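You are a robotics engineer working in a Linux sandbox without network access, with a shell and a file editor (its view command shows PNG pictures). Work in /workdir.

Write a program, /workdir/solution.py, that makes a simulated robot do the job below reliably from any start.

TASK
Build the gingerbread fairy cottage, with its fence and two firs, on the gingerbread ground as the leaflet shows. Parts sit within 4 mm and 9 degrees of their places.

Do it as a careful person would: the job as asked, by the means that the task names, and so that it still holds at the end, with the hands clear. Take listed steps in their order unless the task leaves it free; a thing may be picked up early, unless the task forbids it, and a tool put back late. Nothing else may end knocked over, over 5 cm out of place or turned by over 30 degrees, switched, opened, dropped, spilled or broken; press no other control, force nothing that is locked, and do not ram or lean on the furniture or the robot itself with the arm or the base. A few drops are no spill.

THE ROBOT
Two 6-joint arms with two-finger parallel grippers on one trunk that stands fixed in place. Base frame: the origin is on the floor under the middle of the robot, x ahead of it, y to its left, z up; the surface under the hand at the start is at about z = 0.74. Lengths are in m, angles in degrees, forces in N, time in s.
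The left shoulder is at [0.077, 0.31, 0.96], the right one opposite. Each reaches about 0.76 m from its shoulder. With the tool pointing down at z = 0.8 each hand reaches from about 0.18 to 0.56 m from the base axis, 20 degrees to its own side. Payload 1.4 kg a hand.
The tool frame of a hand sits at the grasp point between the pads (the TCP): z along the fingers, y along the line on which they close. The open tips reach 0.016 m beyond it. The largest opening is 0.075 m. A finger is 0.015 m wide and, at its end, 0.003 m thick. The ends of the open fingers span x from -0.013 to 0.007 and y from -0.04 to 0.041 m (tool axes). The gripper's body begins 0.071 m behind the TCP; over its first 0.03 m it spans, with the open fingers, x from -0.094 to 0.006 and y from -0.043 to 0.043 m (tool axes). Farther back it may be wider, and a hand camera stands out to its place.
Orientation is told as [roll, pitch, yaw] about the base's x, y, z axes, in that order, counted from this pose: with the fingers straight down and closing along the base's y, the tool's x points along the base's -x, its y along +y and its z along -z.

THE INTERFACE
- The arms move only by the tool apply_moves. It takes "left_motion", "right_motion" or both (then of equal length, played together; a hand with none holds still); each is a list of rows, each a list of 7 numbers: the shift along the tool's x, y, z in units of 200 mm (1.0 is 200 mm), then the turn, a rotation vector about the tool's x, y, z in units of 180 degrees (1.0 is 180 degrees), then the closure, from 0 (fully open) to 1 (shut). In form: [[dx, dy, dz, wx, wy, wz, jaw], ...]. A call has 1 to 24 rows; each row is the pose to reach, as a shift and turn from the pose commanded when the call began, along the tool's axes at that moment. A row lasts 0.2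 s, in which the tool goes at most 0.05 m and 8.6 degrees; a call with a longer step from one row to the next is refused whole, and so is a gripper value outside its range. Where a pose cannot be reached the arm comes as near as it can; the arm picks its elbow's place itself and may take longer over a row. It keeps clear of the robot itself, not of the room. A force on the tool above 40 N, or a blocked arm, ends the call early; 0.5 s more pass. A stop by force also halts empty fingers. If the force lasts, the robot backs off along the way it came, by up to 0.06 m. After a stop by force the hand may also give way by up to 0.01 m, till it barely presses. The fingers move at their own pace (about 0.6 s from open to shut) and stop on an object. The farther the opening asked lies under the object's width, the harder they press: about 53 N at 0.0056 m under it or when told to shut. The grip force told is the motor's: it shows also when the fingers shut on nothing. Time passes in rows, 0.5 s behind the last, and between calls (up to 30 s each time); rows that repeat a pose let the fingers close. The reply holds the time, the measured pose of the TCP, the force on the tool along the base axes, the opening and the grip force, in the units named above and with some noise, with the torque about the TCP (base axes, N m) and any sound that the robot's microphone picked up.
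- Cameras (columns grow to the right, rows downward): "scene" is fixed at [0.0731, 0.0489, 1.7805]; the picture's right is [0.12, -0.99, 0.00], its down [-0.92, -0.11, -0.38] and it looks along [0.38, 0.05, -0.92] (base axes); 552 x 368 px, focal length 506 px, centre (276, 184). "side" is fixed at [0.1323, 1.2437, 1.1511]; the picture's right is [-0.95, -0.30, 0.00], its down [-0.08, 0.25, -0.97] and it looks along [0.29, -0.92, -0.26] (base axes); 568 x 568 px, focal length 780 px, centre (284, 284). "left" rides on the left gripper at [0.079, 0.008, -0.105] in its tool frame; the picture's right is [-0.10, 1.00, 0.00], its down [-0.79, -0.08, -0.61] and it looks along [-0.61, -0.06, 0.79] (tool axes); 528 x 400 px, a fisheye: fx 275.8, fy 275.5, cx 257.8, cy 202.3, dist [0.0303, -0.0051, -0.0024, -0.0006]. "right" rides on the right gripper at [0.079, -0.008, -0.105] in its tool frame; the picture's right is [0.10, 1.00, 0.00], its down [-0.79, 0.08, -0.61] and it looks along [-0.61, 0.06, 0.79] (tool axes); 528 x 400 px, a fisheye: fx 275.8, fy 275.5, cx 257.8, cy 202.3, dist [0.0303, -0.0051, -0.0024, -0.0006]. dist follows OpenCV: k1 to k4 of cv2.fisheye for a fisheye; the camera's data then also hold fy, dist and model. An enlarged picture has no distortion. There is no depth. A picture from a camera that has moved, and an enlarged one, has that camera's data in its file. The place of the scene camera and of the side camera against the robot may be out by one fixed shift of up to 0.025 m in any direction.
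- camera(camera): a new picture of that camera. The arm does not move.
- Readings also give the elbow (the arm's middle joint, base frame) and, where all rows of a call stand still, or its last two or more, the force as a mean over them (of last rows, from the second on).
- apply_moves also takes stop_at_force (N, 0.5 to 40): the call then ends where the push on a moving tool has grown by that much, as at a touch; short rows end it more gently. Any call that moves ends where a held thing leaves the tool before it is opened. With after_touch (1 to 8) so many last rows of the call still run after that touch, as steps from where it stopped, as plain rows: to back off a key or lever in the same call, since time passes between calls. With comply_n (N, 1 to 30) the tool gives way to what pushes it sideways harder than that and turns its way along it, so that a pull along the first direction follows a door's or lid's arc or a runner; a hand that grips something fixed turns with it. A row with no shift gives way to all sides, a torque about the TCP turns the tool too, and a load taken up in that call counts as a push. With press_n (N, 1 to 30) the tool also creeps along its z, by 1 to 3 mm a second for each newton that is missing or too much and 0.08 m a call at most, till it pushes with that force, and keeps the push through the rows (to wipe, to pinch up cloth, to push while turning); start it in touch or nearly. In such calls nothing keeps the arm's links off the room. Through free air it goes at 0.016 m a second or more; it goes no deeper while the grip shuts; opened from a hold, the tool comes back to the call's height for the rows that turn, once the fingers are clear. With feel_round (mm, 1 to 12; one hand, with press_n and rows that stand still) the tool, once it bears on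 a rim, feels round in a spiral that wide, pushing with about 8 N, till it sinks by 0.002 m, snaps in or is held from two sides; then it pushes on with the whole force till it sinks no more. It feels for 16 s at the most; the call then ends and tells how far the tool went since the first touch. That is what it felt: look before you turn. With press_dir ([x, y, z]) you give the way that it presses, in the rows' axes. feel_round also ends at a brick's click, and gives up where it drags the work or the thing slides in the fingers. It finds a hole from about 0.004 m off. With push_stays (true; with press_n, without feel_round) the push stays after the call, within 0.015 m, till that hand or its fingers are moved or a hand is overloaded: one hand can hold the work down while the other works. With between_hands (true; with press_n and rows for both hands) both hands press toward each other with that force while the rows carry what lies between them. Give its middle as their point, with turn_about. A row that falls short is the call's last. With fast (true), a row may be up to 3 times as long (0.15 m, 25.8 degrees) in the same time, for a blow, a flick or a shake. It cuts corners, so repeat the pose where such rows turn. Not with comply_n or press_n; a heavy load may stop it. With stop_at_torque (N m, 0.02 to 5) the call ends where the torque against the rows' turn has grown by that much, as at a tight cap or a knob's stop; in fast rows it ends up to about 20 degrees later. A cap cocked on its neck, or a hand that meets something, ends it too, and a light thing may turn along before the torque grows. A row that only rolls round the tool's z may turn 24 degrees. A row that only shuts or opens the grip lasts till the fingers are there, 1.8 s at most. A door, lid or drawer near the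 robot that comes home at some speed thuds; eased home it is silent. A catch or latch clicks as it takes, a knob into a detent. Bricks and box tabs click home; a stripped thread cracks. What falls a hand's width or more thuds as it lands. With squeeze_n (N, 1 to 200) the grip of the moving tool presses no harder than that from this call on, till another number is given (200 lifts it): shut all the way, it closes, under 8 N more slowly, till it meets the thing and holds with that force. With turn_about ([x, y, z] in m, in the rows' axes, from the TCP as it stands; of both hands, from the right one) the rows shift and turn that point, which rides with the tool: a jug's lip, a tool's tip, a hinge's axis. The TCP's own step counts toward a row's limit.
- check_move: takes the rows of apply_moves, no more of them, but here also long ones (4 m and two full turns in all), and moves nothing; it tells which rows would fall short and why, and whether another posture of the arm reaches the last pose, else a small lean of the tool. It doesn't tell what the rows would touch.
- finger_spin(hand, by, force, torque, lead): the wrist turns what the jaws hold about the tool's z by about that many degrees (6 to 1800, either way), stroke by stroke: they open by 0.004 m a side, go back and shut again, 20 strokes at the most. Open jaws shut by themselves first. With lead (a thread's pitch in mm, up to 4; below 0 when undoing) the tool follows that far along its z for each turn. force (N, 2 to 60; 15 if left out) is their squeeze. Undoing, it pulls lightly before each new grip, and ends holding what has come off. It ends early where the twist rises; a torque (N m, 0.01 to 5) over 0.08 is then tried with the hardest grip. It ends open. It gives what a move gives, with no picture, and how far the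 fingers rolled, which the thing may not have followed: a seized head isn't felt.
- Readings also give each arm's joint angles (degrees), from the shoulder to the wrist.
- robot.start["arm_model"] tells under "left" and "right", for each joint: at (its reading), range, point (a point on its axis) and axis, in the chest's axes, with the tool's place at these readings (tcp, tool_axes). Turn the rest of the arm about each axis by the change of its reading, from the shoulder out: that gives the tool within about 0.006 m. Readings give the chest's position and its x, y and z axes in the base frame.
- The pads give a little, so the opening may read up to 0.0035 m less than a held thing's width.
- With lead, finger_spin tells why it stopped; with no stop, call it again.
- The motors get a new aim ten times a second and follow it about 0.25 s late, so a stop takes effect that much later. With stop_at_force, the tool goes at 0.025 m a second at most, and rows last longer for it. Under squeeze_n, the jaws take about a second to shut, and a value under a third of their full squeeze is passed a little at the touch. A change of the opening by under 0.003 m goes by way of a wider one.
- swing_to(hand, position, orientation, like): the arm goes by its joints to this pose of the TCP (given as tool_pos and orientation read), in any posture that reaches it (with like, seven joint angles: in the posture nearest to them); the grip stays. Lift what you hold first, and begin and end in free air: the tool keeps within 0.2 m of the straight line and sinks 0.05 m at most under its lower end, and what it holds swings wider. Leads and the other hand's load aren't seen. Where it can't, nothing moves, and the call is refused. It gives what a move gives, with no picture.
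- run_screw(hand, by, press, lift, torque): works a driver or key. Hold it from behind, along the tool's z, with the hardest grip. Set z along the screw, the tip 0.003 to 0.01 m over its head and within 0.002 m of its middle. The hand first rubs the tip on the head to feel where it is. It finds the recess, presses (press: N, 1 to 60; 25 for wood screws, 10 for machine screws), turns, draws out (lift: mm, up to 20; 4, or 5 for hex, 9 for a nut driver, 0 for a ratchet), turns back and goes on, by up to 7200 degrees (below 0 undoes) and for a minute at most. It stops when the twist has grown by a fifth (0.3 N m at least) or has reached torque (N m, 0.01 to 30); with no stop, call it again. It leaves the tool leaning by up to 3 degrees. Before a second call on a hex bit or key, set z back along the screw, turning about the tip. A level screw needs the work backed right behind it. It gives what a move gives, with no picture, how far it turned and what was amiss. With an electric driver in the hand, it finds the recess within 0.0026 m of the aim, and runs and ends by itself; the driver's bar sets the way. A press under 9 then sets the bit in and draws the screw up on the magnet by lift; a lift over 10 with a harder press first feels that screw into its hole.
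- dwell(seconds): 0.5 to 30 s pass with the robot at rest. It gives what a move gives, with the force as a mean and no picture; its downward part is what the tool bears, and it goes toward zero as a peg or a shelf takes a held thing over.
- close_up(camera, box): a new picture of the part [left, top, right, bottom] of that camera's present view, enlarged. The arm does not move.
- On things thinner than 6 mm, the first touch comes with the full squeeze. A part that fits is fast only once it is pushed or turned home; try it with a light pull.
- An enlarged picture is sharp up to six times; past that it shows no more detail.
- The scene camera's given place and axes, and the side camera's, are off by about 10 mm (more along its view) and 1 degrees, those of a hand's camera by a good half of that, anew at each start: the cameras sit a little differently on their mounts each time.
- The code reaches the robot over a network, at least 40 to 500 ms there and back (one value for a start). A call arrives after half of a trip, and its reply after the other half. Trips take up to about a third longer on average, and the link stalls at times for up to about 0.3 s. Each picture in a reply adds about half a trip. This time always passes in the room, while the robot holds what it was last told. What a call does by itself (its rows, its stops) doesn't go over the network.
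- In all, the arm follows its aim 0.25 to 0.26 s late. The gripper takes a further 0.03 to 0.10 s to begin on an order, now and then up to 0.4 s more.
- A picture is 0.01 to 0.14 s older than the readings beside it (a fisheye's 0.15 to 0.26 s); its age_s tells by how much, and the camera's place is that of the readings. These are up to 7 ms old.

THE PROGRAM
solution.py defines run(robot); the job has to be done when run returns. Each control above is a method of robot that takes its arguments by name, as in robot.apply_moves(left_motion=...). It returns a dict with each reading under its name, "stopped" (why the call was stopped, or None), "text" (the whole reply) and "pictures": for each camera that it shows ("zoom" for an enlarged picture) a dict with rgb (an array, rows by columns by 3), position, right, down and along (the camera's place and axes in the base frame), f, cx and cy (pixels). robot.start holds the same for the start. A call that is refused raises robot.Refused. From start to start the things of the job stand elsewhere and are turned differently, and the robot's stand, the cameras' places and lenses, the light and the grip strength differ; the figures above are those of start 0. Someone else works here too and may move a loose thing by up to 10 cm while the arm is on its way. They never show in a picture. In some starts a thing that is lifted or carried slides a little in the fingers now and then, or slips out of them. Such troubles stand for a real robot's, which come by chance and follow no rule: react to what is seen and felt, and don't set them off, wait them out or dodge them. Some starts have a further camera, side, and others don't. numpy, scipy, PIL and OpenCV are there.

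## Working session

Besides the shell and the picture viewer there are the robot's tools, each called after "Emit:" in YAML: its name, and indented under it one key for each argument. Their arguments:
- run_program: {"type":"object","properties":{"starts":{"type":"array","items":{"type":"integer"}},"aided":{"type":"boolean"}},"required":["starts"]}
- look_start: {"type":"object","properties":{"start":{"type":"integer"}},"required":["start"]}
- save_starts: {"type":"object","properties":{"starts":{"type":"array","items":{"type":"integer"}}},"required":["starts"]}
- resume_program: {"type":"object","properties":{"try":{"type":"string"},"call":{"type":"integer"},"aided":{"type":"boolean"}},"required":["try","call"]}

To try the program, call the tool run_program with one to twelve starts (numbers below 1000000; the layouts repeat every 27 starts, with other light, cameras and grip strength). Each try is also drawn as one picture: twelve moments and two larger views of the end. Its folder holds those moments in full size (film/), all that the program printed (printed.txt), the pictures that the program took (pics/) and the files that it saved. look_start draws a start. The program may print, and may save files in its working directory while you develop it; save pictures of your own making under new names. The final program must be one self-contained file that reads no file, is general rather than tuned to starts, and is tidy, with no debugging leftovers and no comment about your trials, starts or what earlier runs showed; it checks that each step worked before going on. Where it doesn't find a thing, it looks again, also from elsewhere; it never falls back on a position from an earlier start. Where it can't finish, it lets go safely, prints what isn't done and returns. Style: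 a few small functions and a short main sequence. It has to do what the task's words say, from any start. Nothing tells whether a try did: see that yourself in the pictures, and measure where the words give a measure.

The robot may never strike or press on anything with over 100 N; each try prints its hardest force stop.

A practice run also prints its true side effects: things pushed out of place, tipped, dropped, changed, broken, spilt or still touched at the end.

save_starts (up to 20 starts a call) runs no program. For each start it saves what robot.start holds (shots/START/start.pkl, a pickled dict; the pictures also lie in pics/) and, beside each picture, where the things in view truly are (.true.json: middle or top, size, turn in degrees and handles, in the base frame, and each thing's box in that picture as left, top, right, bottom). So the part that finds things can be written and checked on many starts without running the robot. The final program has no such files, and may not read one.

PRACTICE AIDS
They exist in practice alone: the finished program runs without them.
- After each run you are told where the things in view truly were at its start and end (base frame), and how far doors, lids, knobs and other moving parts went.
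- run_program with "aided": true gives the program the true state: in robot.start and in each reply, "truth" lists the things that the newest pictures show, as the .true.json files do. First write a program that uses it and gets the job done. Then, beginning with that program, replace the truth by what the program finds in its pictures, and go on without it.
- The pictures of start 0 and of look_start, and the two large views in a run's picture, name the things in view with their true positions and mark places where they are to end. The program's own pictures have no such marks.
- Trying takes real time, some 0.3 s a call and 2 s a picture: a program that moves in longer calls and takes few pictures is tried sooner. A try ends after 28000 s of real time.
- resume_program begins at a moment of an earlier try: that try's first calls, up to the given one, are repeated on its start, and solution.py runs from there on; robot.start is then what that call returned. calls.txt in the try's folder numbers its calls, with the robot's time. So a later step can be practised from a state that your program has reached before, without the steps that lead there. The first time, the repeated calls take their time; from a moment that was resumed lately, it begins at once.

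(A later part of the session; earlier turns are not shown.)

```bash
cd /workdir && cat src/00* src/10* src/20* src/25*
```

```text
"""Builds the gingerbread fairy cottage in the order of its leaflet.

Every part is found and measured by fitting its outline and icing to pictures of the hand cameras.
One hand carries a part while the other watches it go into its place.
Lengths are in mm and angles in degrees; a pose is a 4 x 4 matrix, or a stack of them.
"""
import functools

import cv2
import numpy as np
from scipy.ndimage import gaussian_filter1d
from scipy.optimize import least_squares
from scipy.spatial.transform import Rotation

X, Y, Z = np.eye(3)
TABLE, RACKED, LAWN = 740.0, 746.0, 762.0  # heights: table, foot of a racked plate, top of the ground
RANDOM = np.random.default_rng(1)


class Trouble(Exception):
    """A step did not work."""


# ---------------------------------------------------------------- poses

def pose(origin=(0, 0, 0), turn=(0, 0, 0)):
    """The pose with this origin and this rotation vector."""
    origin, turn = np.broadcast_arrays(np.asarray(origin, float), np.asarray(turn, float))
    T = np.zeros(origin.shape[:-1] + (4, 4))
    axes = Rotation.from_rotvec(np.radians(turn).reshape(-1, 3)).as_matrix()
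    T[..., :3, :3] = axes.reshape(origin.shape + (3,))
    T[..., :3, 3] = origin
    T[..., 3, 3] = 1
    return T


def spin(axis, angle):
    """The pose turned about X, Y or Z."""
    angle = np.radians(angle)
    i, j = (axis.argmax() + 1) % 3, (axis.argmax() + 2) % 3
    T = np.zeros(np.shape(angle) + (4, 4)) + np.eye(4)
    T[..., i, i] = T[..., j, j] = np.cos(angle)
    T[..., j, i], T[..., i, j] = np.sin(angle), -np.sin(angle)
    return T


def shift(x=0.0, y=0.0, z=0.0):
    return np.array([[1.0, 0, 0, x], [0, 1, 0, y], [0, 0, 1, z], [0, 0, 0, 1]])


def nudge(six):
    """The pose for six numbers: a shift and a rotation vector."""
    return pose(six[..., :3], six[..., 3:])


def inv(T):
    return np.linalg.inv(T)


def gap(A, B):
    """The shift and the rotation vector from pose A to pose B, in A's axes."""
    D = inv(A) @ B
    turn = Rotation.from_matrix(D[..., :3, :3].reshape(-1, 3, 3)).as_rotvec(degrees=True)
    return np.concatenate([D[..., :3, 3], turn.reshape(D.shape[:-2] + (3,))], -1)


def put(T, points):
    """Points of the frame T, in the frame that T is told in."""
    return points @ np.swapaxes(T[..., :3, :3], -1, -2) + T[..., None, :3, 3]


def norm(v):
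    return np.sqrt(np.einsum("...i,...i", v, v))


def unit(v):
    return v / (norm(v)[..., None] + 1e-12)


def grid(*axes):
    """All combinations of the axes' values, one to a row."""
    return np.stack(np.meshgrid(*axes, indexing="ij"), -1).reshape(-1, len(axes))


def thin(rows, count):
    """At most about count of the rows, evenly spread."""
    return rows[::max(1, round(len(rows) / count))]


# ---------------------------------------------------------------- shapes

def along(line, step):
    """Points spread along a polyline, with the direction of the line at each."""
    line = np.asarray(line, float)
    points, ways = [], []
    for a, b in zip(line, line[1:]):
        count = max(1, round(norm(b - a) / step))
        points += [a + (b - a) * (k + 0.5) / count for k in range(count)]
        ways += [unit(b - a)] * count
    return np.array(points), np.array(ways)


def lifted(flat, z):
    return np.c_[flat, np.full(len(flat), z)]


class Prism:
    """A counter-clockwise outline in x and y, with clockwise holes, that fills z from low to high."""

    def __init__(self, colour, outline, holes=(), low=-3.5, high=3.5):
        self.colour, self.low, self.high = colour, low, high
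        self.loops = [np.array(loop, float) for loop in (outline, *holes)]
        self.corner = self.loops[0].min(0) - 30
        size = (self.loops[0].max(0) + 30 - self.corner) * 2
        inside = np.zeros(size[::-1].astype(int), np.uint8)
        cv2.fillPoly(inside, [np.int32((loop - self.corner) * 32) for loop in self.loops], 1, shift=4)
        self.field = (cv2.distanceTransform(1 - inside, cv2.DIST_L2, 5)
                      - cv2.distanceTransform(inside, cv2.DIST_L2, 5)) / 2

    def rim(self, points):
        """How far the points lie outside the outline, seen along z."""
        cell = ((points[..., :2] - self.corner) * 2 + 0.5).astype(np.int32)
        rows, columns = self.field.shape
        return self.field[cell[..., 1].clip(0, rows - 1), cell[..., 0].clip(0, columns - 1)]

    def distance(self, points):
        return np.maximum(self.rim(points), np.maximum(self.low - points[..., 2], points[..., 2] - self.high))

    def edges(self, step):
        """Points on the edges: for each its place, the edge's direction and the normals of its two faces."""
        rows = []
        for loop in self.loops:
            points, ways = along([*loop, loop[0]], step)
            ways = lifted(ways, 0)
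            for z, face in (self.low, -Z), (self.high, Z):
                rows.append(np.stack([lifted(points, z), ways, np.cross(ways, Z), face + 0 * ways], 1))
            sides = np.cross(lifted(unit(np.roll(loop, -1, 0) - loop), 0), Z)
            if self.high - self.low > 10:
                for z in np.arange(self.low + step / 2, self.high, step):
                    rows.append(np.stack([lifted(loop, z), Z + 0 * sides, sides, np.roll(sides, 1, 0)], 1))
        return np.concatenate(rows)

    def faces(self, step):
        """Points spread over the inside of both faces."""
        low, high = self.loops[0].min(0), self.loops[0].max(0)
        flat = grid(*[np.arange(a + (b - a) % step / 2, b, step) for a, b in zip(low, high)])
        flat = flat[self.rim(flat) < -2]
        return np.r_[lifted(flat, self.low), lifted(flat, self.high)]


def probes(groups):
    """Rows of a point and what a picture earns there for the first material, the second and icing."""
    groups = [(thin(points, 60), earns) for points, earns in groups]
    return np.float32([[*point, *np.divide(earns, len(points))] for points, earns in groups for point in points])


class Shape:
    """Prisms, with lines of icing on the faces of the first.

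    spans are where fingers that come from a face can hold it: x, y, the direction they close in, and the width.
    """

    def __init__(self, name, prisms, icing=(), spans=(), step=2.5, faces=(-1, 1)):
        self.name, self.prisms, self.spans, body = name, prisms, spans, prisms[0]
        self.edges = [prism.edges(step) for prism in prisms]
        self.icing = np.zeros((0, 3, 3))  # place, direction, normal of the face
        for line in icing:
            points, ways = along(line, step)
            for face in faces:
                rows = [lifted(points, face * (body.high + BEAD)), lifted(ways, 0), np.tile(face * Z, (len(points), 1))]
                self.icing = np.r_[self.icing, np.stack(rows, 1)]
        self.cloud = np.concatenate([e[::2, 0] for e in self.edges] + [prism.faces(8) for prism in prisms])
        self.middle = (self.cloud.min(0) + self.cloud.max(0)).round() / 2
        self.radius = norm(self.cloud - self.middle).max()
        self.ink, self.probes = (1, self.face_probes()) if icing else (-1, self.rod_probes())

    def face_probes(self):
        body = self.prisms[0]
        face, icing = (points[points[:, 2] > body.high - 1] for points in (body.faces(4), self.icing[:, 0]))
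        plain = face[norm(face[:, None] - icing).min(1) > 4]
        edges = self.edges[0][self.edges[0][:, 3, 2] > 0.5]
        around = edges[:, 0] + 7 * edges[:, 2]
        groups = [(plain, (1, 0, -1)), (icing, (0, 0, 1.5)), (around[body.rim(around) > 5], (-0.4, 0, 0))]
        return probes(groups + [(prism.faces(3), (0, 0.5, 0)) for prism in self.prisms[1:]])

    def rod_probes(self):
        end = self.prisms[0].high
        length = np.linspace(2 - end, end - 2, 25)
        return probes([(grid((-3, 3), (0,), length), (1, 0, 5)), (grid((-12, 12), (0,), length), (-1, 0, -2)),
                       (grid((0,), (0,), (-end - 9, -end - 5, end + 5, end + 9)), (-0.3, 0, 0))])

    def distance(self, points):
        return np.min([prism.distance(points) for prism in self.prisms], 0)


def mirrored(*half):
    """The whole outline for its right half."""
    return [*half, *[(-x, y) for x, y in half[::-1] if x]]


def arc(x, y, radius, start, end, pieces):
    angles = np.radians(np.linspace(start, end, pieces + 1))
    return [(x + radius * np.cos(a), y + radius * np.sin(a)) for a in angles]


def frame(x, y, half_x, half_y):
    return [(x + a * half_x, y + b * half_y) for a, b in ((1, -1), (1, 1), (-1, 1), (-1, -1), (1, -1))]


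def scallops(left, right, y, count, sag):
    """A line that hangs in bows between two ends."""
    t = np.linspace(0, count, 4 * count + 1)
    return np.c_[left + (right - left) * t / count, y - sag * np.abs(np.sin(np.pi * t))]


BEAD = 0.4  # height of an icing line's middle over its face
def tiers(y):
    return [(x, y + up) for x, up in ((36, 0), (36, 3), (19.1, 30.6), (28.2, 30.6), (12.2, 56.8), (19.3, 56.8))]


def snow(y):
    return [scallops(8 * side, end * side, y + up, 2, 5) for side in (1, -1) for end, up in ((26, 17.8), (21, 41))]


def lattice():
    ends = [(c, max(-41, c - 55), min(41, c + 55)) for c in range(-78, 79, 26)]
    return [[(a, slope * (a - c)), (b, slope * (b - c))] for c, a, b in ends for slope in (1, -1)]


BEAD = 0.5  # height of an icing line's middle over its face
GABLE = mirrored((58, 0), (58, 29.5), (72, 47.6), (78, 64.4), (72.8, 69.5), (66.4, 63.1), (46.9, 82.6), (46.9, 40.6),
                 (37.6, 40.6), (37.6, 84), (35, 94.5), (0, 129.6))
GABLE_ICING = [[(-32.5, 90), (0, 122.5), (32.5, 90)], scallops(-30, 30, 84, 4, 5)]
DOORWAY_GABLE = Shape("doorway gable", [Prism("ginger", GABLE, [[(15.2, 14.3), (-15.2, 14.3), *arc(0, 46.6, 15.2, 180, 0, 6)]])],
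                      GABLE_ICING + [[(18, 11.7), (-18, 11.7), *arc(0, 47, 18, 180, 0, 6), (18, 11.7)]],
                      spans=[(0, 7, 90, 14), (36.5, 23, 0, 43), (-36.5, 23, 0, 43)])
WINDOW_GABLE = Shape("window gable", [Prism("ginger", GABLE, [arc(0, 52, 12.7, 360, 30, 11)])],
                     GABLE_ICING + [arc(0, 52, 15, 0, 360, 12)], spans=[(0, 21, 90, 42)])
WALL = Shape("wall", [Prism("ginger", mirrored((34, 0), (35.7, 1.7), (35.7, 30.8), (44.7, 30.8), (44.7, 1.7), (46.4, 0), (58, 0), (58, 60)))],
             [frame(0, 33.2, 14, 12.2), [(0, 21), (0, 45.4)], [(-14, 33.2), (14, 33.2)], scallops(-32, 32, 56.7, 4, 5.2)],
             spans=[(x, 30, 90, 60) for x in (-20, 0, 20)])
DOOR = Shape("door", [Prism("red", [(-15, 0), (15, 0), *arc(0, 42.6, 15, 0, 180, 6)])],
             [[(-10.2, 16.5), (10.2, 16.5), *arc(0, 42.9, 10.2, 0, 180, 6), (-10.2, 16.5)]],
             spans=[(0, 14, 0, 30), (0, 34, 0, 30)], step=1.5)
FENCE = Shape("fence", [Prism("ginger", mirrored((45, 0), (45, 39), (36, 50), (27, 39), (18, 50), (9, 39), (0, 50)))],
              [[(x, 15), (x, 41)] for x in range(-36, 37, 18)] + [[(-42, 31.7), (42, 31.7)]],
              spans=[(x, 25, 90, 50) for x in (-18, 0, 18)])
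FORK = Shape("forked fir half", [Prism("fir", mirrored((24, 0), (24, 12), *tiers(12), (10.7, 84), (6.6, 84), (4.6, 82), (4.6, 47.4)))],
             snow(12), spans=[(0, 43, 0, 56), (0, 4, 0, 48)])
POINT = Shape("pointed fir half", [Prism("fir", mirrored((4.6, 37.2), (4.6, 2), (6.6, 0), *tiers(0), (0, 92)))],
              snow(0) + [scallops(-11, 11, 68.8, 2, 5.2)], spans=[(0, 31, 0, 56), (0, 57, 0, 38)])
ROOF = Shape("roof", [Prism("cocoa", frame(0, 0, 46, 60)[:4]), Prism("red", arc(0, 0, 8.8, 0, 345, 23), low=3.5, high=18)],
             lattice(), step=4, faces=(1,))
ROLL = Shape("ridge roll", [Prism("wafer", arc(0, 0, 6.5, 0, 345, 23), low=-60, high=60)])
RINGS = [(-55, 65, 61, 6), (-55, -15, 61, 6), (-76, -41, 6, 18), (0, -80, 48, 6), (95, 52, 27, 6), (98, -45, 27, 6)]
GROUND = Shape("ground", [Prism("lawn", [corner for k, (x, y) in enumerate(frame(0, 0, 140, 90)[:4])
                                         for corner in arc(x, y, 10, 90 * k - 90, 90 * k, 2)], low=-18, high=0)],
               [frame(*ring) for ring in RINGS], step=4, faces=(1,))

# The leaflet: each part, its place on the ground, and how far above that place it first meets something.
UPRIGHT, CROSSWISE = spin(X, 90), spin(Z, 90) @ spin(X, 90)
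LEAFLET = [
    [(DOORWAY_GABLE, shift(-55, -15, -12) @ UPRIGHT, 12), (WINDOW_GABLE, shift(-55, 65, -12) @ UPRIGHT, 12)],
    [(WALL, shift(x, 25, 0) @ CROSSWISE, 52) for x in (-97.2, -12.8)],
    [(FENCE, shift(0, -80, -12) @ UPRIGHT, 12), (DOOR, shift(-76, -41, -12) @ CROSSWISE, 12)],
    [(ROOF, shift(-55 + 36 * side, 25, 86.8) @ spin(Y, 45 * side), 0) for side in (-1, 1)],
    [(ROLL, shift(-55, 25, 125) @ UPRIGHT, 0)],
    [(FORK, shift(x, y, -12) @ UPRIGHT, 12) for x, y, _, _ in RINGS[4:]],
    [(POINT, shift(x, y, 0) @ CROSSWISE, 35) for x, y, _, _ in RINGS[4:]]]

cat: 'src/00*': No such file or directory
```

```bash
cd /workdir && cat src/30* src/40*
```

```text
# ---------------------------------------------------------------- measuring in pictures

# log(red / green) and log(green / blue) of each material under neutral light, and how far they may stray
COLOURS = dict(ginger=(0.42, 0.42, 0.16), red=(0.73, 0.16, 0.22), fir=(-0.26, 0.48, 0.14), lawn=(-0.1, 0.52, 0.14),
               cocoa=(0.33, 0.18, 0.12), wafer=(0.19, 0.48, 0.11))


class View:
    """An undistorted picture with the pose of its camera."""

    def __init__(self, picture, T, cast=(0, 0), blockers=()):
        self.T, self.f, self.centre = T, float(picture["f"]), np.float32([picture["cx"], picture["cy"]])
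        self.blockers = blockers
        rgb = cv2.GaussianBlur(np.float32(picture["rgb"]), (0, 0), 0.8)
        red, green, blue = cv2.split(np.log(rgb + 3))
        self.layers = cv2.merge([red - green, green - blue, green / 2, np.log(rgb[..., 2] + 30)])
        self.layers[..., :2] -= cast

    def pixels(self, seen):
        """Where points of the camera's frame show."""
        return self.centre + self.f * seen[..., :2] / np.maximum(seen[..., 2:], 1)


def sample(image, pixels):
    pixels = np.float32(pixels)
    return cv2.remap(image, pixels[..., 0], pixels[..., 1], cv2.INTER_LINEAR)


def likeness(layers, colour):
    """From 0 to 1, how well a colour matches a material."""
    *wanted, leeway = COLOURS[colour]
    return 1 / (1 + (norm(layers[..., :2] - np.float32(wanted)) / leeway) ** 4)


def in_sight(eye, points, blockers):
    """Which points no blocker hides. A blocker is a shape with its pose."""
    free = np.ones(len(points), bool)
    for shape, T in blockers:
        local = put(inv(T), np.r_[points, [eye]])
        start, way, length = local[:-1], unit(local[-1] - local[:-1]), norm(local[-1] - local[:-1]) - 35
        nearest = np.einsum("ni,ni->n", shape.middle - start, way)
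        near = np.nonzero(free & (norm(start + nearest[:, None] * way - shape.middle) < shape.radius))[0]
        steps = (nearest[near, None] + np.arange(-shape.radius, shape.radius, 5)).clip(3, length[near, None])
        free[near] = shape.distance(start[near, None] + steps[..., None] * way[near, None]).min(1) > -1
    return free


def features(shape, T, eye, blockers, every=1):
    """The icing and the outlines that show from the eye: (is icing, colour, rows of place, direction, outward)."""
    local = put(inv(T), eye[None])[0]
    facing = np.einsum("ni,ni->n", shape.icing[:, 2], unit(local - shape.icing[:, 0]))
    groups = [(True, shape.prisms[0].colour, shape.icing[facing > 0.2][::every])]
    for prism, edges in zip(shape.prisms, shape.edges):
        outline = edges[np.einsum("nki,ni->nk", edges[:, 2:], local - edges[:, 0]).prod(1) < 0][::every]
        groups.append((False, prism.colour, np.concatenate([outline[:, :2], outline[:, 2:].sum(1, keepdims=True)], 1)))
    free = in_sight(eye, put(T, np.concatenate([rows[:, 0] for _, _, rows in groups])), blockers)
    shares = np.split(free, np.cumsum([len(rows) for _, _, rows in groups]))
    return [(icing, colour, rows[share]) for (icing, colour, rows), share in zip(groups, shares) if share.any()]


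def insight(shape, T, eye, blockers):
    """What a picture from the eye would tell about a pose, as an information matrix."""
    total, local = np.zeros((6, 6)), put(inv(T), eye[None])[0]
    for icing, _, rows in features(shape, T, eye, blockers, every=4):
        across = unit(np.cross(rows[:, 1], local - rows[:, 0]))
        J = np.c_[across, np.cross(rows[:, 0] - shape.middle, across) / shape.radius]
        total += J.T @ J * (1 if icing else 0.4)
    return total * 300 / norm(local - shape.middle)


def trace(view, T, icing, colour, rows, reach):
    """Seeks each feature across its line, up to reach from where it should show.

    Gives rows of the place on the shape, the line's normal in the picture and the pixel found,
    and how many features lie in the picture at all.
    """
    seen = inv(view.T) @ T
    place = put(seen, rows[:, 0])
    pixel, ahead, outward = (view.pixels(place + step) for step in
                             (0, rows[:, 1] @ seen[:3, :3].T, rows[:, 2] @ seen[:3, :3].T))
    normal = unit(ahead - pixel) @ np.array([[0, 1], [-1, 0]])
    normal *= np.where(np.einsum("ni,ni->n", normal, outward - pixel) < 0, -1, 1)[:, None]
    shown = np.all((pixel > 4) & (pixel < np.array(view.layers.shape[1::-1]) - 5), 1)
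    if not shown.any():
        return np.zeros((0, 7)), 0
    rows, pixel, normal = rows[shown], pixel[shown], normal[shown]
    step = max(0.25 * view.f / np.median(place[:, 2]), 0.4)  # pixels for a quarter of a mm
    span = 8 if icing else 5
    count = round(4 * reach) + span
    offsets = np.arange(-count, count + 1) * step
    profile = sample(view.layers, pixel[:, None] + offsets[:, None] * normal[:, None])
    match = likeness(profile, colour)
    before, here, after = np.s_[:, :-2 * span], np.s_[:, span:-span], np.s_[:, 2 * span:]
    if icing:
        bright = gaussian_filter1d(profile[..., 3], 2, axis=1)
        gate = (bright[here] - np.maximum(bright[before], bright[after])) * np.maximum(match[before], match[after]) / 0.3
        strength = bright[here]
    else:
        strength = norm(gaussian_filter1d(profile[..., :3], 1.5, axis=1, order=1))[here]
        gate = match[before] - match[after] / (1 + (norm(profile[before] - profile[after]) / 0.45) ** 4)
    peak = (strength[:, 1:-1] >= strength[:, :-2]) & (strength[:, 1:-1] > strength[:, 2:]) & (gate[:, 1:-1] > 0.3)
    offsets = offsets[span:-span]
    merit = peak * np.minimum(gate[:, 1:-1], 1) * (2 - np.abs(offsets[1:-1]) / offsets[-1])
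    found = np.nonzero(peak.any(1))[0]
    best = merit[found].argmax(1) + 1
    a, b, c = (strength[found, best + k] for k in (-1, 0, 1))
    offset = offsets[best] + step * 0.5 * (a - c) / (a - 2 * b + c)
    return np.c_[rows[found, 0], normal[found], pixel[found] + offset[:, None] * normal[found]], len(rows)


def misses(view, T, traced):
    """By how many mm the traced features miss, and how that changes with the thing's pose and the camera's."""
    seen = inv(view.T) @ T
    place, normal = put(seen, traced[:, :3]), traced[:, 3:5]
    miss = np.einsum("ni,ni->n", view.pixels(place) - traced[:, 5:], normal) * place[:, 2] / view.f
    slope = np.c_[normal, -np.einsum("ni,ni->n", normal, place[:, :2]) / place[:, 2]]
    own = slope @ seen[:3, :3]
    return miss, np.c_[own, np.radians(np.cross(traced[:, :3], own))], -np.c_[slope, np.radians(np.cross(place, slope))]


def fit(things, views, doubt=(1, 1, 1, 0.2, 0.2, 0.2), reaches=(5, 4, 3, 2, 1.5, 1, 1)):
    """Adjusts things and cameras together until the shapes lie on the pictures.

    things: for each its shape, its presumed pose and how far that may be off (six numbers, own axes);
    doubt tells the same of the cameras. Gives the poses, and the share of each thing's features that agree.
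    """
    shapes = [shape for shape, _, _ in things]
    presumed = np.array([T for _, T, _ in things] + [view.T for view in views])
    weights = 1 / np.square(np.concatenate([off for _, _, off in things] + [doubt] * len(views)))
    poses = presumed.copy()
    groups = [(k, len(things) + j, group) for k, shape in enumerate(shapes) for j, view in enumerate(views)
              for group in features(shape, poses[k], view.T[:3, 3], [*zip(shapes, poses), *view.blockers])]
    for reach in reaches:
        traces = [(k, j, *trace(views[j - len(things)], poses[k], *group, reach)) for k, j, group in groups]
        for _ in range(3):
            H, g = np.diag(weights), weights * gap(presumed, poses).ravel()
            agree, shown = np.zeros(len(things)), np.full(len(things), 20.0)
            for k, j, traced, count in traces:
                miss, *slopes = misses(views[j - len(things)], poses[k], traced)
                J, at = np.hstack(slopes), np.r_[6 * k:6 * k + 6, 6 * j:6 * j + 6]
                weighted = J.T * (2 / (1 + (miss / (0.35 * reach)) ** 2) ** 2)
                H[np.ix_(at, at)] += weighted @ J
                g[at] += weighted @ miss
                agree[k] += np.sum(np.abs(miss) < 0.6)
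                shown[k] += count
            poses = poses @ nudge(-np.linalg.solve(H, g).reshape(-1, 6))
            for view, T in zip(views, poses[len(things):]):
                view.T = T
    return poses[:len(things)], agree / shown


# ---------------------------------------------------------------- seeking in pictures

def hints(view, shape, blur):
    """Maps of a picture for a shape's probes: its material, icing, and its second material."""
    scale = view.f / max(view.T[2, 3] - TABLE, 200) / 1.2  # pixels to the mm, roughly
    bright = view.layers[..., 3]
    size = 2 * round(2 * scale) + 3
    lines = cv2.morphologyEx(bright * shape.ink, cv2.MORPH_TOPHAT, np.ones((size, size), np.uint8))
    maps = [likeness(view.layers, prism.colour) for prism in (shape.prisms[0], shape.prisms[-1])]
    maps[0] = cv2.morphologyEx(maps[0], cv2.MORPH_CLOSE, np.ones((size, size), np.uint8))
    maps.append((lines / 0.35).clip(0, 1) * maps[0])
    return cv2.GaussianBlur(cv2.merge(maps), (0, 0), blur * scale)


def rating(shape, poses, views, maps, every):
    """How well the shape's probes, in each of the poses, match the pictures."""
    points, weights = shape.probes[::every, :3], shape.probes[::every, 3:] * every
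    total = np.zeros(len(poses))
    for view, image in zip(views, maps):
        for first in range(0, len(poses), 2000):
            seen = np.float32(inv(view.T) @ poses[first:first + 2000])
            seen[np.einsum("ni,ni->n", seen[:, :3, 2], seen[:, :3, 3]) > 0, :, 2] *= -1  # the face towards the camera
            found = sample(image, view.pixels(put(seen, points)))
            total[first:first + 2000] += found.reshape(len(seen), -1) @ weights.ravel()
    return total / len(views)


def seek(shape, poses, spread, views):
    """The best few poses that can be bred from the given ones, varied by spread along their own axes."""
    for blur, rounds in (3, ((7, 1500, 0), (2, 200, 1), (2, 100, 0.6))), (1, ((1, 60, 0.5), (1, 30, 0.3), (1, 6, 0.15))):
        maps = [hints(view, shape, blur) for view in views]
        for every, keep, scale in rounds:
            if scale:
                changes = nudge(RANDOM.normal(size=(1500 // len(poses) + 1, len(poses), 6)) * spread * scale)
                poses = np.r_[poses, (poses @ changes).reshape(-1, 4, 4)]
            poses = poses[np.argsort(-rating(shape, poses, views, maps, every))]
            cells = np.round(put(poses, shape.middle[None])[:, 0] / 12)
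            _, firsts = np.unique(cells, axis=0, return_index=True)
            poses = poses[np.union1d(np.sort(firsts)[:keep // 2], np.arange(min(keep // 2, len(poses))))]
    return poses


# ---------------------------------------------------------------- the arms

LIMITS = np.array([[-148, 173], [-88, 118], [34, 175], [-88, 88], [2, 178], [-118, 118]])
UPPER_ARM, FOREARM, KINK = 264, np.hypot(245, 60), np.arctan2(60, 245)
DOWN = spin(Y, 180)
WIDEST = 75


def chain(side, q):
    """The frames of shoulder, elbow, forearm's end, wrist and tool at the joint angles q."""
    q = np.moveaxis(q, -1, 0)
    shoulder = shift(60, 300 * side, 960) @ spin(Z, -side * q[0]) @ shift(20) @ spin(Y, q[1])
    elbow = shoulder @ shift(z=UPPER_ARM) @ spin(Y, q[2])
    bend = elbow @ shift(-60, 0, 245) @ spin(Y, q[3])
    wrist = bend @ shift(z=74) @ spin(X, side * (90 - q[4]))
    return shoulder, elbow, bend, wrist, wrist @ spin(Z, -side * q[5]) @ shift(44, 0, 166.5)


def joints(side, T):
    """The joint angles for tool poses; too far a pose gives a straight elbow."""
    x, y, z = np.moveaxis(put(T, np.array([[-44, 0, -166.5]]))[..., 0, :] - (60, 300 * side, 960), -1, 0)
    turn = np.arctan2(y, x)
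    R = spin(Z, -np.degrees(turn)) @ T
    pitch = np.arctan2(R[..., 0, 2], R[..., 2, 2]) % (2 * np.pi)
    lean, roll = np.arcsin(-R[..., 1, 2].clip(-1, 1)), np.arctan2(R[..., 1, 0], R[..., 1, 1])
    out, up = np.hypot(x, y) - 20 - 74 * np.sin(pitch), z - 74 * np.cos(pitch)
    fold = np.arccos(((out ** 2 + up ** 2 - UPPER_ARM ** 2 - FOREARM ** 2) / (2 * UPPER_ARM * FOREARM)).clip(-1, 1))
    lift = np.arctan2(out, up) - np.arctan2(FOREARM * np.sin(fold), UPPER_ARM + FOREARM * np.cos(fold))
    angles = -side * turn, lift, fold + KINK, pitch - lift - fold - KINK, np.pi / 2 - side * lean, -side * roll
    return np.degrees(np.stack(angles, -1))


def ease(q):
    """How many degrees the joints keep from their limits."""
    return np.minimum(q - LIMITS[:, 0], LIMITS[:, 1] - q).min(-1)


def box_distance(points, low, high):
    return np.maximum(np.subtract(low, points), points - high).max(-1)


class Hand:
    """The shape of a gripper with its camera, in the tool's frame."""
    middle, radius = np.array([0, 0, -95]), 135
    corners = np.r_[grid((-97, 7), (-45, 45), (-69, -100)), grid((65, 110), (-25, 25), (-95, -150)),
                    grid((-76, -12), (-32, 32), (-205,))]

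    def __init__(self, opening):
        self.opening = opening
        self.tips = grid((-7, 7), (-opening / 2 - 3, opening / 2 + 3), (16,))

    def distance(self, points):
        x, y, z = np.moveaxis(points, -1, 0)
        side, back = np.abs(y) - self.opening / 2, np.interp(z, (-62, -47, -26, 16), (-95, -65, -41, -7))
        finger = np.max([x - 7, 0.75 * (back - x), z - 16, -71 - z, -side, side - 3 - 0.2 * (16 - z)], 0)
        motor = np.max([np.hypot(x + 44, y) - 32, z + 100, -205 - z], 0)
        boxes = [box_distance(points, *ends) for ends in (((-97, -45, -100), (7, 45, -69)),
                 ((65, -25, -150), (110, 25, -95)), ((-44, -15, -145), (65, 15, -120)))]
        return np.min([finger, motor, *boxes], 0)

    def cloud(self):
        points = grid(np.arange(-97, 112, 8), np.arange(-56, 57, 8), np.arange(-200, 17, 8))
        return np.r_[points[np.abs(self.distance(points) + 1) < 4], self.tips]


def camera_pose(picture):
    T = pose(np.multiply(picture["position"], 1000))
    T[:3, :3] = Rotation.from_matrix(np.transpose([picture[k] for k in ("right", "down", "along")])).as_matrix()
    return T


class Arm:
    """One arm. q is what its motors read and aim is what they were last told; T is where the tool truly is."""

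    def __init__(self, robot, name):
        self.robot, self.name, self.side = robot, name, 1 if name == "left" else -1
        self.offset, self.base, self.cast = np.zeros(6), np.eye(4), np.zeros(2)
        self.load = self.grasp = None
        self.read(robot.start)
        self.aim, self.opening = self.q, self.width
        self.lens = robot.start["pictures"][name]
        self.mount = self.told_mount = inv(self.T) @ camera_pose(self.lens)

    def told(self, q):
        return chain(self.side, q)[-1]

    def tool(self, q):
        return self.base @ self.told(q + self.offset)

    def solve(self, T):
        return joints(self.side, inv(self.base) @ T) - self.offset

    @property
    def T(self):
        return self.tool(self.q)

    def balls(self, q):
        """The middles of balls of 50 mm radius that cover the links."""
        _, elbow, bend, wrist, _ = (self.base @ link for link in chain(self.side, q + self.offset))
        return np.concatenate([put(elbow, np.array([[0, 0, -90], [0, 0, 0], [-60, 0, 70], [-60, 0, 150]])),
                               put(bend, np.array([[0, 0, 0], [-60, 0, 74]])), put(wrist, np.zeros((1, 3)))], -2)

    def read(self, reply):
        told = pose(np.multiply(reply[self.name + "_tool_pos"], 1000))
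        told[:3, :3] = Rotation.from_euler("xyz", reply[self.name + "_orientation"], degrees=True).as_matrix()
        self.note(told @ DOWN)
        self.width = reply[self.name + "_width"] * 1000

    def note(self, told):
        self.q = joints(self.side, told)
        if self.load:
            self.load.T = self.T @ inv(self.grasp)

    def anchor(self):
        """Tells the arm to stay where it is, so that its aim is known."""
        self.aim, T = self.q, self.told(self.q)
        angles = Rotation.from_matrix((T @ inv(DOWN))[:3, :3]).as_euler("xyz", degrees=True)
        self.read(self.robot.swing_to(hand=self.name, position=(T[:3, 3] / 1000).tolist(), orientation=angles.tolist()))

    def play(self, path, **options):
        """Plays joint angles, one set to a row."""
        for part in np.array_split(np.asarray(path), -(-len(path) // 24)):
            steps = gap(self.told(self.aim), self.told(part)) / (200, 200, 200, 180, 180, 180)
            rows = np.c_[steps, np.full(len(steps), np.clip(1 - self.opening / WIDEST, 0, 1))]
            reply = self.robot.apply_moves(**{self.name + "_motion": rows.tolist()}, **options)
            self.aim = part[-1]
            self.read(reply)
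            if reply["stopped"] or any("out of reach" in key for key in reply):
                self.anchor()
                raise Trouble(f"the {self.name} arm was stopped: {reply['stopped'] or 'out of reach'}")

    def follow(self, path, pace=1.0, rest=0):
        """Goes along close-set joint angles, starting and ending gently."""
        path = np.r_[[self.aim], path]
        T = self.told(path)
        steps = gap(T[:-1], T[1:])
        effort = np.max([norm(steps[:, :3]) / 46, norm(steps[:, 3:]) / 8, np.abs(np.diff(path, axis=0)).max(1) / 12], 0)
        marks = np.r_[0, np.cumsum(effort + 1e-9)]
        rows = np.cumsum([0.5] + [1] * int(marks[-1] / pace) + [0.5] + [0] * rest)
        self.play(np.transpose([np.interp(rows / rows[-1] * marks[-1], marks, column) for column in path.T]))

    def jaws(self, opening, **options):
        self.opening = opening
        self.play([self.aim], **options)

    def photo(self, target, radius):
        """An enlarged picture of a ball of space."""
        x, y, z = put(inv(self.T @ self.mount), target[None])[0]
        size = np.array(self.lens["rgb"].shape[1::-1])
        spot = self.lens["f"] * np.arctan2(np.hypot(x, y), z) * unit(np.array([x, y])) + (self.lens["cx"], self.lens["cy"])
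        half = np.clip(self.lens["f"] * np.arctan2(radius, norm(np.array([x, y, z]))), 40, 190)
        spot = spot.clip(half, size - half)
        box = np.r_[spot - half, spot + half].round().tolist()
        picture = self.robot.close_up(camera=self.name, box=box)["pictures"]["zoom"]
        self.note(camera_pose(picture) @ inv(self.told_mount))
        return picture
```

```bash
cd /workdir && cat src/50* src/60* src/70*
```

```text
# ---------------------------------------------------------------- moving among the things

class Part:
    def __init__(self, shape, T=None):
        self.shape, self.T = shape, T

    @property
    def centre(self):
        return put(self.T, self.shape.middle[None])[0]


class Room:
    """The two arms and what is known to stand about."""

    def __init__(self, robot):
        self.arms = Arm(robot, "left"), Arm(robot, "right")
        self.ground, self.parts = Part(GROUND), []
        self.leaflet, self.floor = np.zeros((0, 3)), 900.0

    def other(self, arm):
        return self.arms[arm is self.arms[0]]

    def known(self, but=()):
        return [part for part in self.parts if part.T is not None and part not in but]

    def blockers(self, but=()):
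        return [(part.shape, part.T) for part in self.known(but)] + [(Hand(arm.width), arm.T) for arm in self.arms]

    def obstacles(self, arm, but=(), alone=False):
        """Points that the arm has to keep off, each with a radius."""
        other = self.other(arm)
        points = [self.leaflet] + [put(part.T, part.shape.cloud) for part in self.known((arm.load, *but))]
        if alone:
            return lifted(np.concatenate(points), 0)
        points.append(put(other.T, Hand(other.width).cloud()))
        return np.r_[lifted(np.concatenate(points), 0), lifted(other.balls(other.q), 50)]

    def clearance(self, arm, q, obstacles):
        """How far the arm and its load keep from the obstacles, the table and the trunk, at each of the joint angles."""
        T, balls, hand = arm.tool(q), arm.balls(q), Hand(max(arm.opening, arm.width))
        outer = [hand.tips, hand.corners] + ([put(inv(arm.grasp), thin(arm.load.shape.cloud, 80))] if arm.load else [])
        x, y, z = np.moveaxis(put(T, np.concatenate(outer)), -1, 0)
        trunk = np.minimum(np.maximum(x - 150, z - 920), np.hypot(x - 70, np.abs(y) - 300) - 60)
        least = np.minimum(z - self.floor, np.minimum(trunk, x - 70)).min(-1)
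        least = np.minimum(least, hand_clearance(hand, T, obstacles))
        if arm.load:
            least = np.minimum(least, hand_clearance(arm.load.shape, T @ inv(arm.grasp), obstacles))
        high = obstacles[obstacles[:, 2] > 880]
        high = np.r_[high[high[:, 3] > 0], thin(high, 150)]
        return np.minimum(least, (norm(balls[:, :, None] - high[:, :3]) - high[:, 3]).min((1, 2), initial=999) - 50)

    def route(self, arm, goal, margin=18):
        """Joint angles that lead clear of everything to the goal, by way of further postures if need be."""
        start, obstacles = arm.aim, self.obstacles(arm)
        ends = self.clearance(arm, np.array([start, goal]), obstacles)

        def leg(a, b):
            return np.linspace(a, b, int(np.abs(b - a).max() / 2) + 2)

        def clear(path):
            away = np.array([norm(path - start), norm(path - goal)])
            needed = np.minimum(margin, (ends[:, None] - 2 + away / 2).min(0))
            return all((self.clearance(arm, path[k::4], obstacles) >= needed[k::4]).all() for k in (2, 0, 1, 3) if k < len(path))

        if clear(leg(start, goal)):
            return leg(start, goal)
        for size in 0.5, 1, 2:
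            share = RANDOM.uniform(-0.1, 1.1, (120, 1)).clip(0, 1)
            ways = start + share * (goal - start) + size * RANDOM.normal((0, -14, -3, 6, 0, 0), (8, 10, 12, 10, 10, 10), (120, 6))
            ways = ways[(ease(ways) > 3) & (self.clearance(arm, ways, obstacles) > margin + 8)]
            ways = ways[np.argsort(norm(ways - start) + norm(ways - goal))]
            outs = [way for way in ways[np.argsort(norm(ways - start))][:20] if clear(leg(start, way))]
            ins = [way for way in ways[np.argsort(norm(ways - goal))][:20] if clear(leg(way, goal))]
            pairs = [(a, a) for a in outs] + [(b, b) for b in ins] + [(a, b) for a in outs for b in ins]
            pairs.sort(key=lambda p: norm(p[0] - start) + norm(p[1] - p[0]) + norm(goal - p[1]))
            for a, b in pairs[:60]:
                path = np.r_[leg(start, a), leg(a, b), leg(b, goal)]
                if clear(path):
                    return path
        return None

    def travel(self, arm, goal, rest=0):
        path = self.route(arm, goal)
        other = self.other(arm)
        if path is None and not other.load and norm(other.q - REST) > 10:
            self.park(other)
            path = self.route(arm, goal)
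        if path is None:
            raise Trouble(f"no free way for the {arm.name} arm")
        arm.follow(path, rest=rest)

    def park(self, arm):
        path = self.route(arm, REST)
        if path is None:
            raise Trouble(f"no free way back for the {arm.name} arm")
        arm.follow(path)

    def stands(self, arm, target, near, far, count=5000):
        """Random postures from which the arm's camera sees the target clear of its fingers, and the camera's places."""
        heading, dip, roll, up, aside = RANDOM.uniform((0, 95, 0, -24, -22), (360, 180, 360, -12, 22), (count, 5)).T
        camera = (pose(target) @ spin(Z, heading) @ spin(Y, dip) @ pose(np.outer(-RANDOM.uniform(near, far, count), Z))
                  @ spin(Z, roll) @ spin(X, up) @ spin(Y, aside))
        q = arm.solve(camera @ inv(arm.mount))
        fine = (ease(q) > 6) & (np.abs(q[:, 4] - 90) < 65)
        return q[fine], camera[fine, :3, 3]


def hand_clearance(shape, poses, obstacles):
    """How far a shape keeps from the obstacles in each of its poses, up to 40 mm."""
    middles = put(poses, shape.middle[None])[:, 0]
    reach = shape.radius + 40 + obstacles[:, 3]
    close = box_distance(obstacles[:, :3], middles.min(0), middles.max(0)) < reach
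    obstacles, reach = obstacles[close], reach[close]
    which, point = np.nonzero(norm(obstacles[:, :3] - middles[:, None]) < reach)
    local = np.einsum("ni,nij->nj", obstacles[point, :3] - poses[which, :3, 3], poses[which, :3, :3])
    least = np.full(len(poses), 40.0)
    np.minimum.at(least, which, shape.distance(local) - obstacles[point, 3])
    return least


REST = np.array([-35, -10, 85, 80, 90, -30.0])

# ---------------------------------------------------------------- looking

def snap(room, arm, target, radius, but=()):
    picture = arm.photo(target, radius)
    return View(picture, arm.T @ arm.mount, arm.cast, room.blockers(but))


def rows_between(q, others):
    """Roughly how many rows the way between postures takes."""
    return np.abs((others - q) / (5, 5, 6, 8, 8, 8)).max(-1)


def free_stands(room, arm, target, near, far, count=120):
    """Postures that see the target and are clear of everything, the nearest first, with the camera's places."""
    q, eyes = room.stands(arm, target, near, far)
    order = np.argsort(rows_between(arm.q, q) + RANDOM.exponential(12, len(q)))[:count]
    order = order[room.clearance(arm, q[order], room.obstacles(arm)) > 25] if len(q) else order
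    if not len(order):
        raise Trouble(f"the {arm.name} camera finds no place to look from")
    return q[order], eyes[order]


def overlook(room, arm, target, radius):
    """A picture of a patch of the table, steeply from above."""
    q, eyes = free_stands(room, arm, target, 1.5 * radius, 2.3 * radius, 300)
    slant = np.degrees(np.arccos(unit(eyes - target)[:, 2]))
    merit = norm(eyes - target) / radius * 20 - np.abs(slant - 35) - rows_between(arm.q, q) / 2
    room.travel(arm, q[merit.argmax()], rest=1)
    return snap(room, arm, target, radius)


def vantage(room, arm, parts, target, radius, eyes_before=()):
    """Moves the camera to where it tells most about the parts, beyond what earlier pictures tell."""
    q, eyes = free_stands(room, arm, target, max(170, 2.2 * radius), max(330, 3.5 * radius))
    other = room.other(arm)
    blockers = [(part.shape, part.T) for part in room.known()] + [(Hand(other.width), other.T)]
    before = [0.3 * np.eye(6) + sum(insight(part.shape, part.T, eye, blockers) for eye in eyes_before) for part in parts]
    merit = [sum(np.linalg.slogdet(old + insight(part.shape, part.T, eye, blockers))[1] for part, old in zip(parts, before))
             for eye in eyes[:30]]
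    room.travel(arm, q[np.argmax(merit - 0.06 * rows_between(arm.q, q[:30]))], rest=1)


def scatter(shape, lying, target, radius, count):
    """Random poses round the target; lying is a pose of the shape at the right height."""
    x, y, heading = RANDOM.uniform((-radius, -radius, 0), (radius, radius, 360), (count, 3)).T
    return pose(np.c_[x + target[0], y + target[1], 0 * x]) @ spin(Z, heading) @ lying


def calibrate(room, sightings):
    """Finds the ground's pose, and each arm's joint offsets, camera mount and base, that explain the sightings."""
    first = room.ground.T
    usual = np.r_[0, 0.6, np.zeros(14), -0.55, 0]
    leeway = np.r_[0.7, 0.5, 0.6, 4, 3, 3.5, 5, 5, 9, 0.5, 0.5, 0.5, 20, 10, 5, 0.5, 0.4, 0.1]

    def errors(numbers):
        T = room.ground.T = first @ nudge(numbers[36:])
        rows = [numbers[:36], [(T[2, 3] - LAWN) / 0.5], T[:2, 2] / 0.002]
        for arm, own in zip(room.arms, usual + leeway * numbers[:36].reshape(2, 18)):
            foot = shift(60, 300 * arm.side, 960)
            arm.offset, arm.mount, arm.base = own[:6], arm.told_mount @ nudge(own[6:12]), foot @ nudge(own[12:]) @ inv(foot)
            rows.append((arm.tool(REST) - arm.told(REST))[:3, 3] / 6)
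            if sightings[arm]:
                q, seen = map(np.array, zip(*sightings[arm]))
                rows.append((gap(T, arm.tool(q) @ arm.mount @ seen) / np.repeat([0.7, 0.15], 3)).ravel())
        return np.concatenate(rows)

    errors(least_squares(errors, np.zeros(42), loss="soft_l1", f_scale=2).x)


def sight_ground(room, arm, view, poses, spread):
    """The ground's pose in the camera's frame, or None."""
    for T in seek(GROUND, poses, spread, [view])[:3]:
        (T,), (agreement,) = fit([(GROUND, T, (30, 30, 30, 6, 6, 6))], [view], doubt=[1e-3] * 6, reaches=(8, 6, 4, 3, 2, 1.5, 1, 1))
        if agreement > 0.4:
            return inv(view.T) @ T
    return None


def behind(ground):
    """Points on the nearest place where the leaflet can stand, leaning back behind the ground."""
    far = put(ground, grid((-160, 160), (-110, 110), (0,)))[:, 0].max()
    y, up = grid(np.arange(-150, 201, 20), np.arange(0, 270, 20)).T
    return np.c_[far + 10 + 0.45 * up, ground[1, 3] + y, TABLE + up]


def learn_arms(room):
    """Finds the ground, and from how it looks in several postures learns where the hands and cameras truly are."""
    sightings = {arm: [] for arm in room.arms}
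    for arm in room.arms:
        for _ in range(12):
            if len(sightings[arm]) == 6:
                break
            rough = 1 if not sightings[arm] else 0.4
            if room.ground.T is None:
                target = np.array([460, 50, LAWN])
                view = overlook(room, arm, target, 260)
                poses = scatter(GROUND, pose((0, 0, LAWN)), target, 220, 60000)
            else:
                target = room.ground.T[:3, 3]
                q, _ = free_stands(room, arm, target, 280, 420, 300)
                novelty = np.min([norm((q - old) * (1, 1, 1, 1, 1, 0.6)) for old, _ in sightings[arm] or [(arm.q, 0)]], 0)
                room.travel(arm, q[np.argmax(novelty * bool(sightings[arm]) - rows_between(arm.q, q))], rest=1)
                view = snap(room, arm, target, 160 + 50 * rough)
                poses = room.ground.T @ nudge(RANDOM.normal(size=(8000, 6)) * (30, 30, 10, 2, 2, 3) * rough)
            seen = sight_ground(room, arm, view, poses, np.array([6, 6, 10, 2, 2, 3]))
            if seen is not None:
                sightings[arm].append((arm.q, seen))
                room.ground.T = view.T @ seen if room.ground.T is None else room.ground.T
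                calibrate(room, sightings)
                room.leaflet = behind(room.ground.T)
        else:
            raise Trouble("the ground is not to be found")
        room.park(arm)
    return sightings


# ---------------------------------------------------------------- choosing grips

class Grip:
    """A pose of the tool on a shape, with the width held there and how awkward it is."""

    def __init__(self, T, width, cost):
        self.T, self.width, self.cost = T, width, cost
        self.opening = min(width + 18, WIDEST)


def face_grips(shape):
    """Fingers on both faces of a plate."""
    x, y, angle, flip = grid(np.arange(-70, 71, 7), np.arange(3, 130, 6), np.arange(-120, 121, 15), (0, 180)).T
    poses = pose(np.c_[x, y, 0 * x]) @ spin(Z, angle) @ spin(X, 90) @ spin(Z, flip) @ shift(z=-8)
    body = shape.prisms[0]
    cover = (body.rim(put(poses, grid((-6, -3, 0, 3, 6), (0,), (1, 5, 9, 13)))) < -0.5).mean(1)
    depth = (body.rim(put(poses, grid((0,), (0,), np.arange(-70, 16, 2)))) < 0).sum(1) * 2
    cost = (angle / 45) ** 2 + np.abs(x) / 20 + 4 * (1 - cover) + np.abs(depth - 24) / 20
    fine = np.nonzero((cover > 0.6) & (depth < 50))[0]
    fine = fine[Hand(16).distance(put(inv(poses[fine]), thin(shape.cloud, 120))).min(1) > 2]
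    return [Grip(poses[k], 7, cost[k]) for k in fine]


def crosswise_grips(centre, width, depth, leans, cost=0.0):
    """Fingers that close along y of the centre, come down its z and reach depth beyond it."""
    return [Grip(centre @ spin(Z, flip) @ spin(Y, lean) @ DOWN @ shift(z=depth - 16 - 7 * abs(np.tan(np.radians(lean)))),
                 width, cost + (lean / 35) ** 2) for lean in leans for flip in (0, 180)]


@functools.cache
def grips(shape):
    """All ways to hold a shape, the best first."""
    if shape is ROOF:
        found = [grip for heading in range(0, 180, 15) for grip in
                 crosswise_grips(shift(z=11) @ spin(Z, heading), 18, 5, (-25, -12, 0, 12, 25), abs(np.sin(np.radians(heading))))]
    elif shape is ROLL:
        found = [grip for along in (-40, -20, 0, 20, 40) for round_about in (-20, 0, 20) for grip in crosswise_grips(
            shift(z=along) @ spin(Z, round_about) @ spin(X, -90) @ spin(Z, 90), 13, 4.5, range(-30, 31, 15),
            abs(along) / 25 + abs(round_about) / 20)]
    else:
        found = face_grips(shape) + [grip for x, y, heading, width in shape.spans for side in (0, 180) for grip in crosswise_grips(
            shift(x, y) @ spin(X, side) @ spin(Z, heading + 90), width, 2.5, range(-30, 31, 15), 3)]
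    return sorted(found, key=lambda grip: grip.cost)
```

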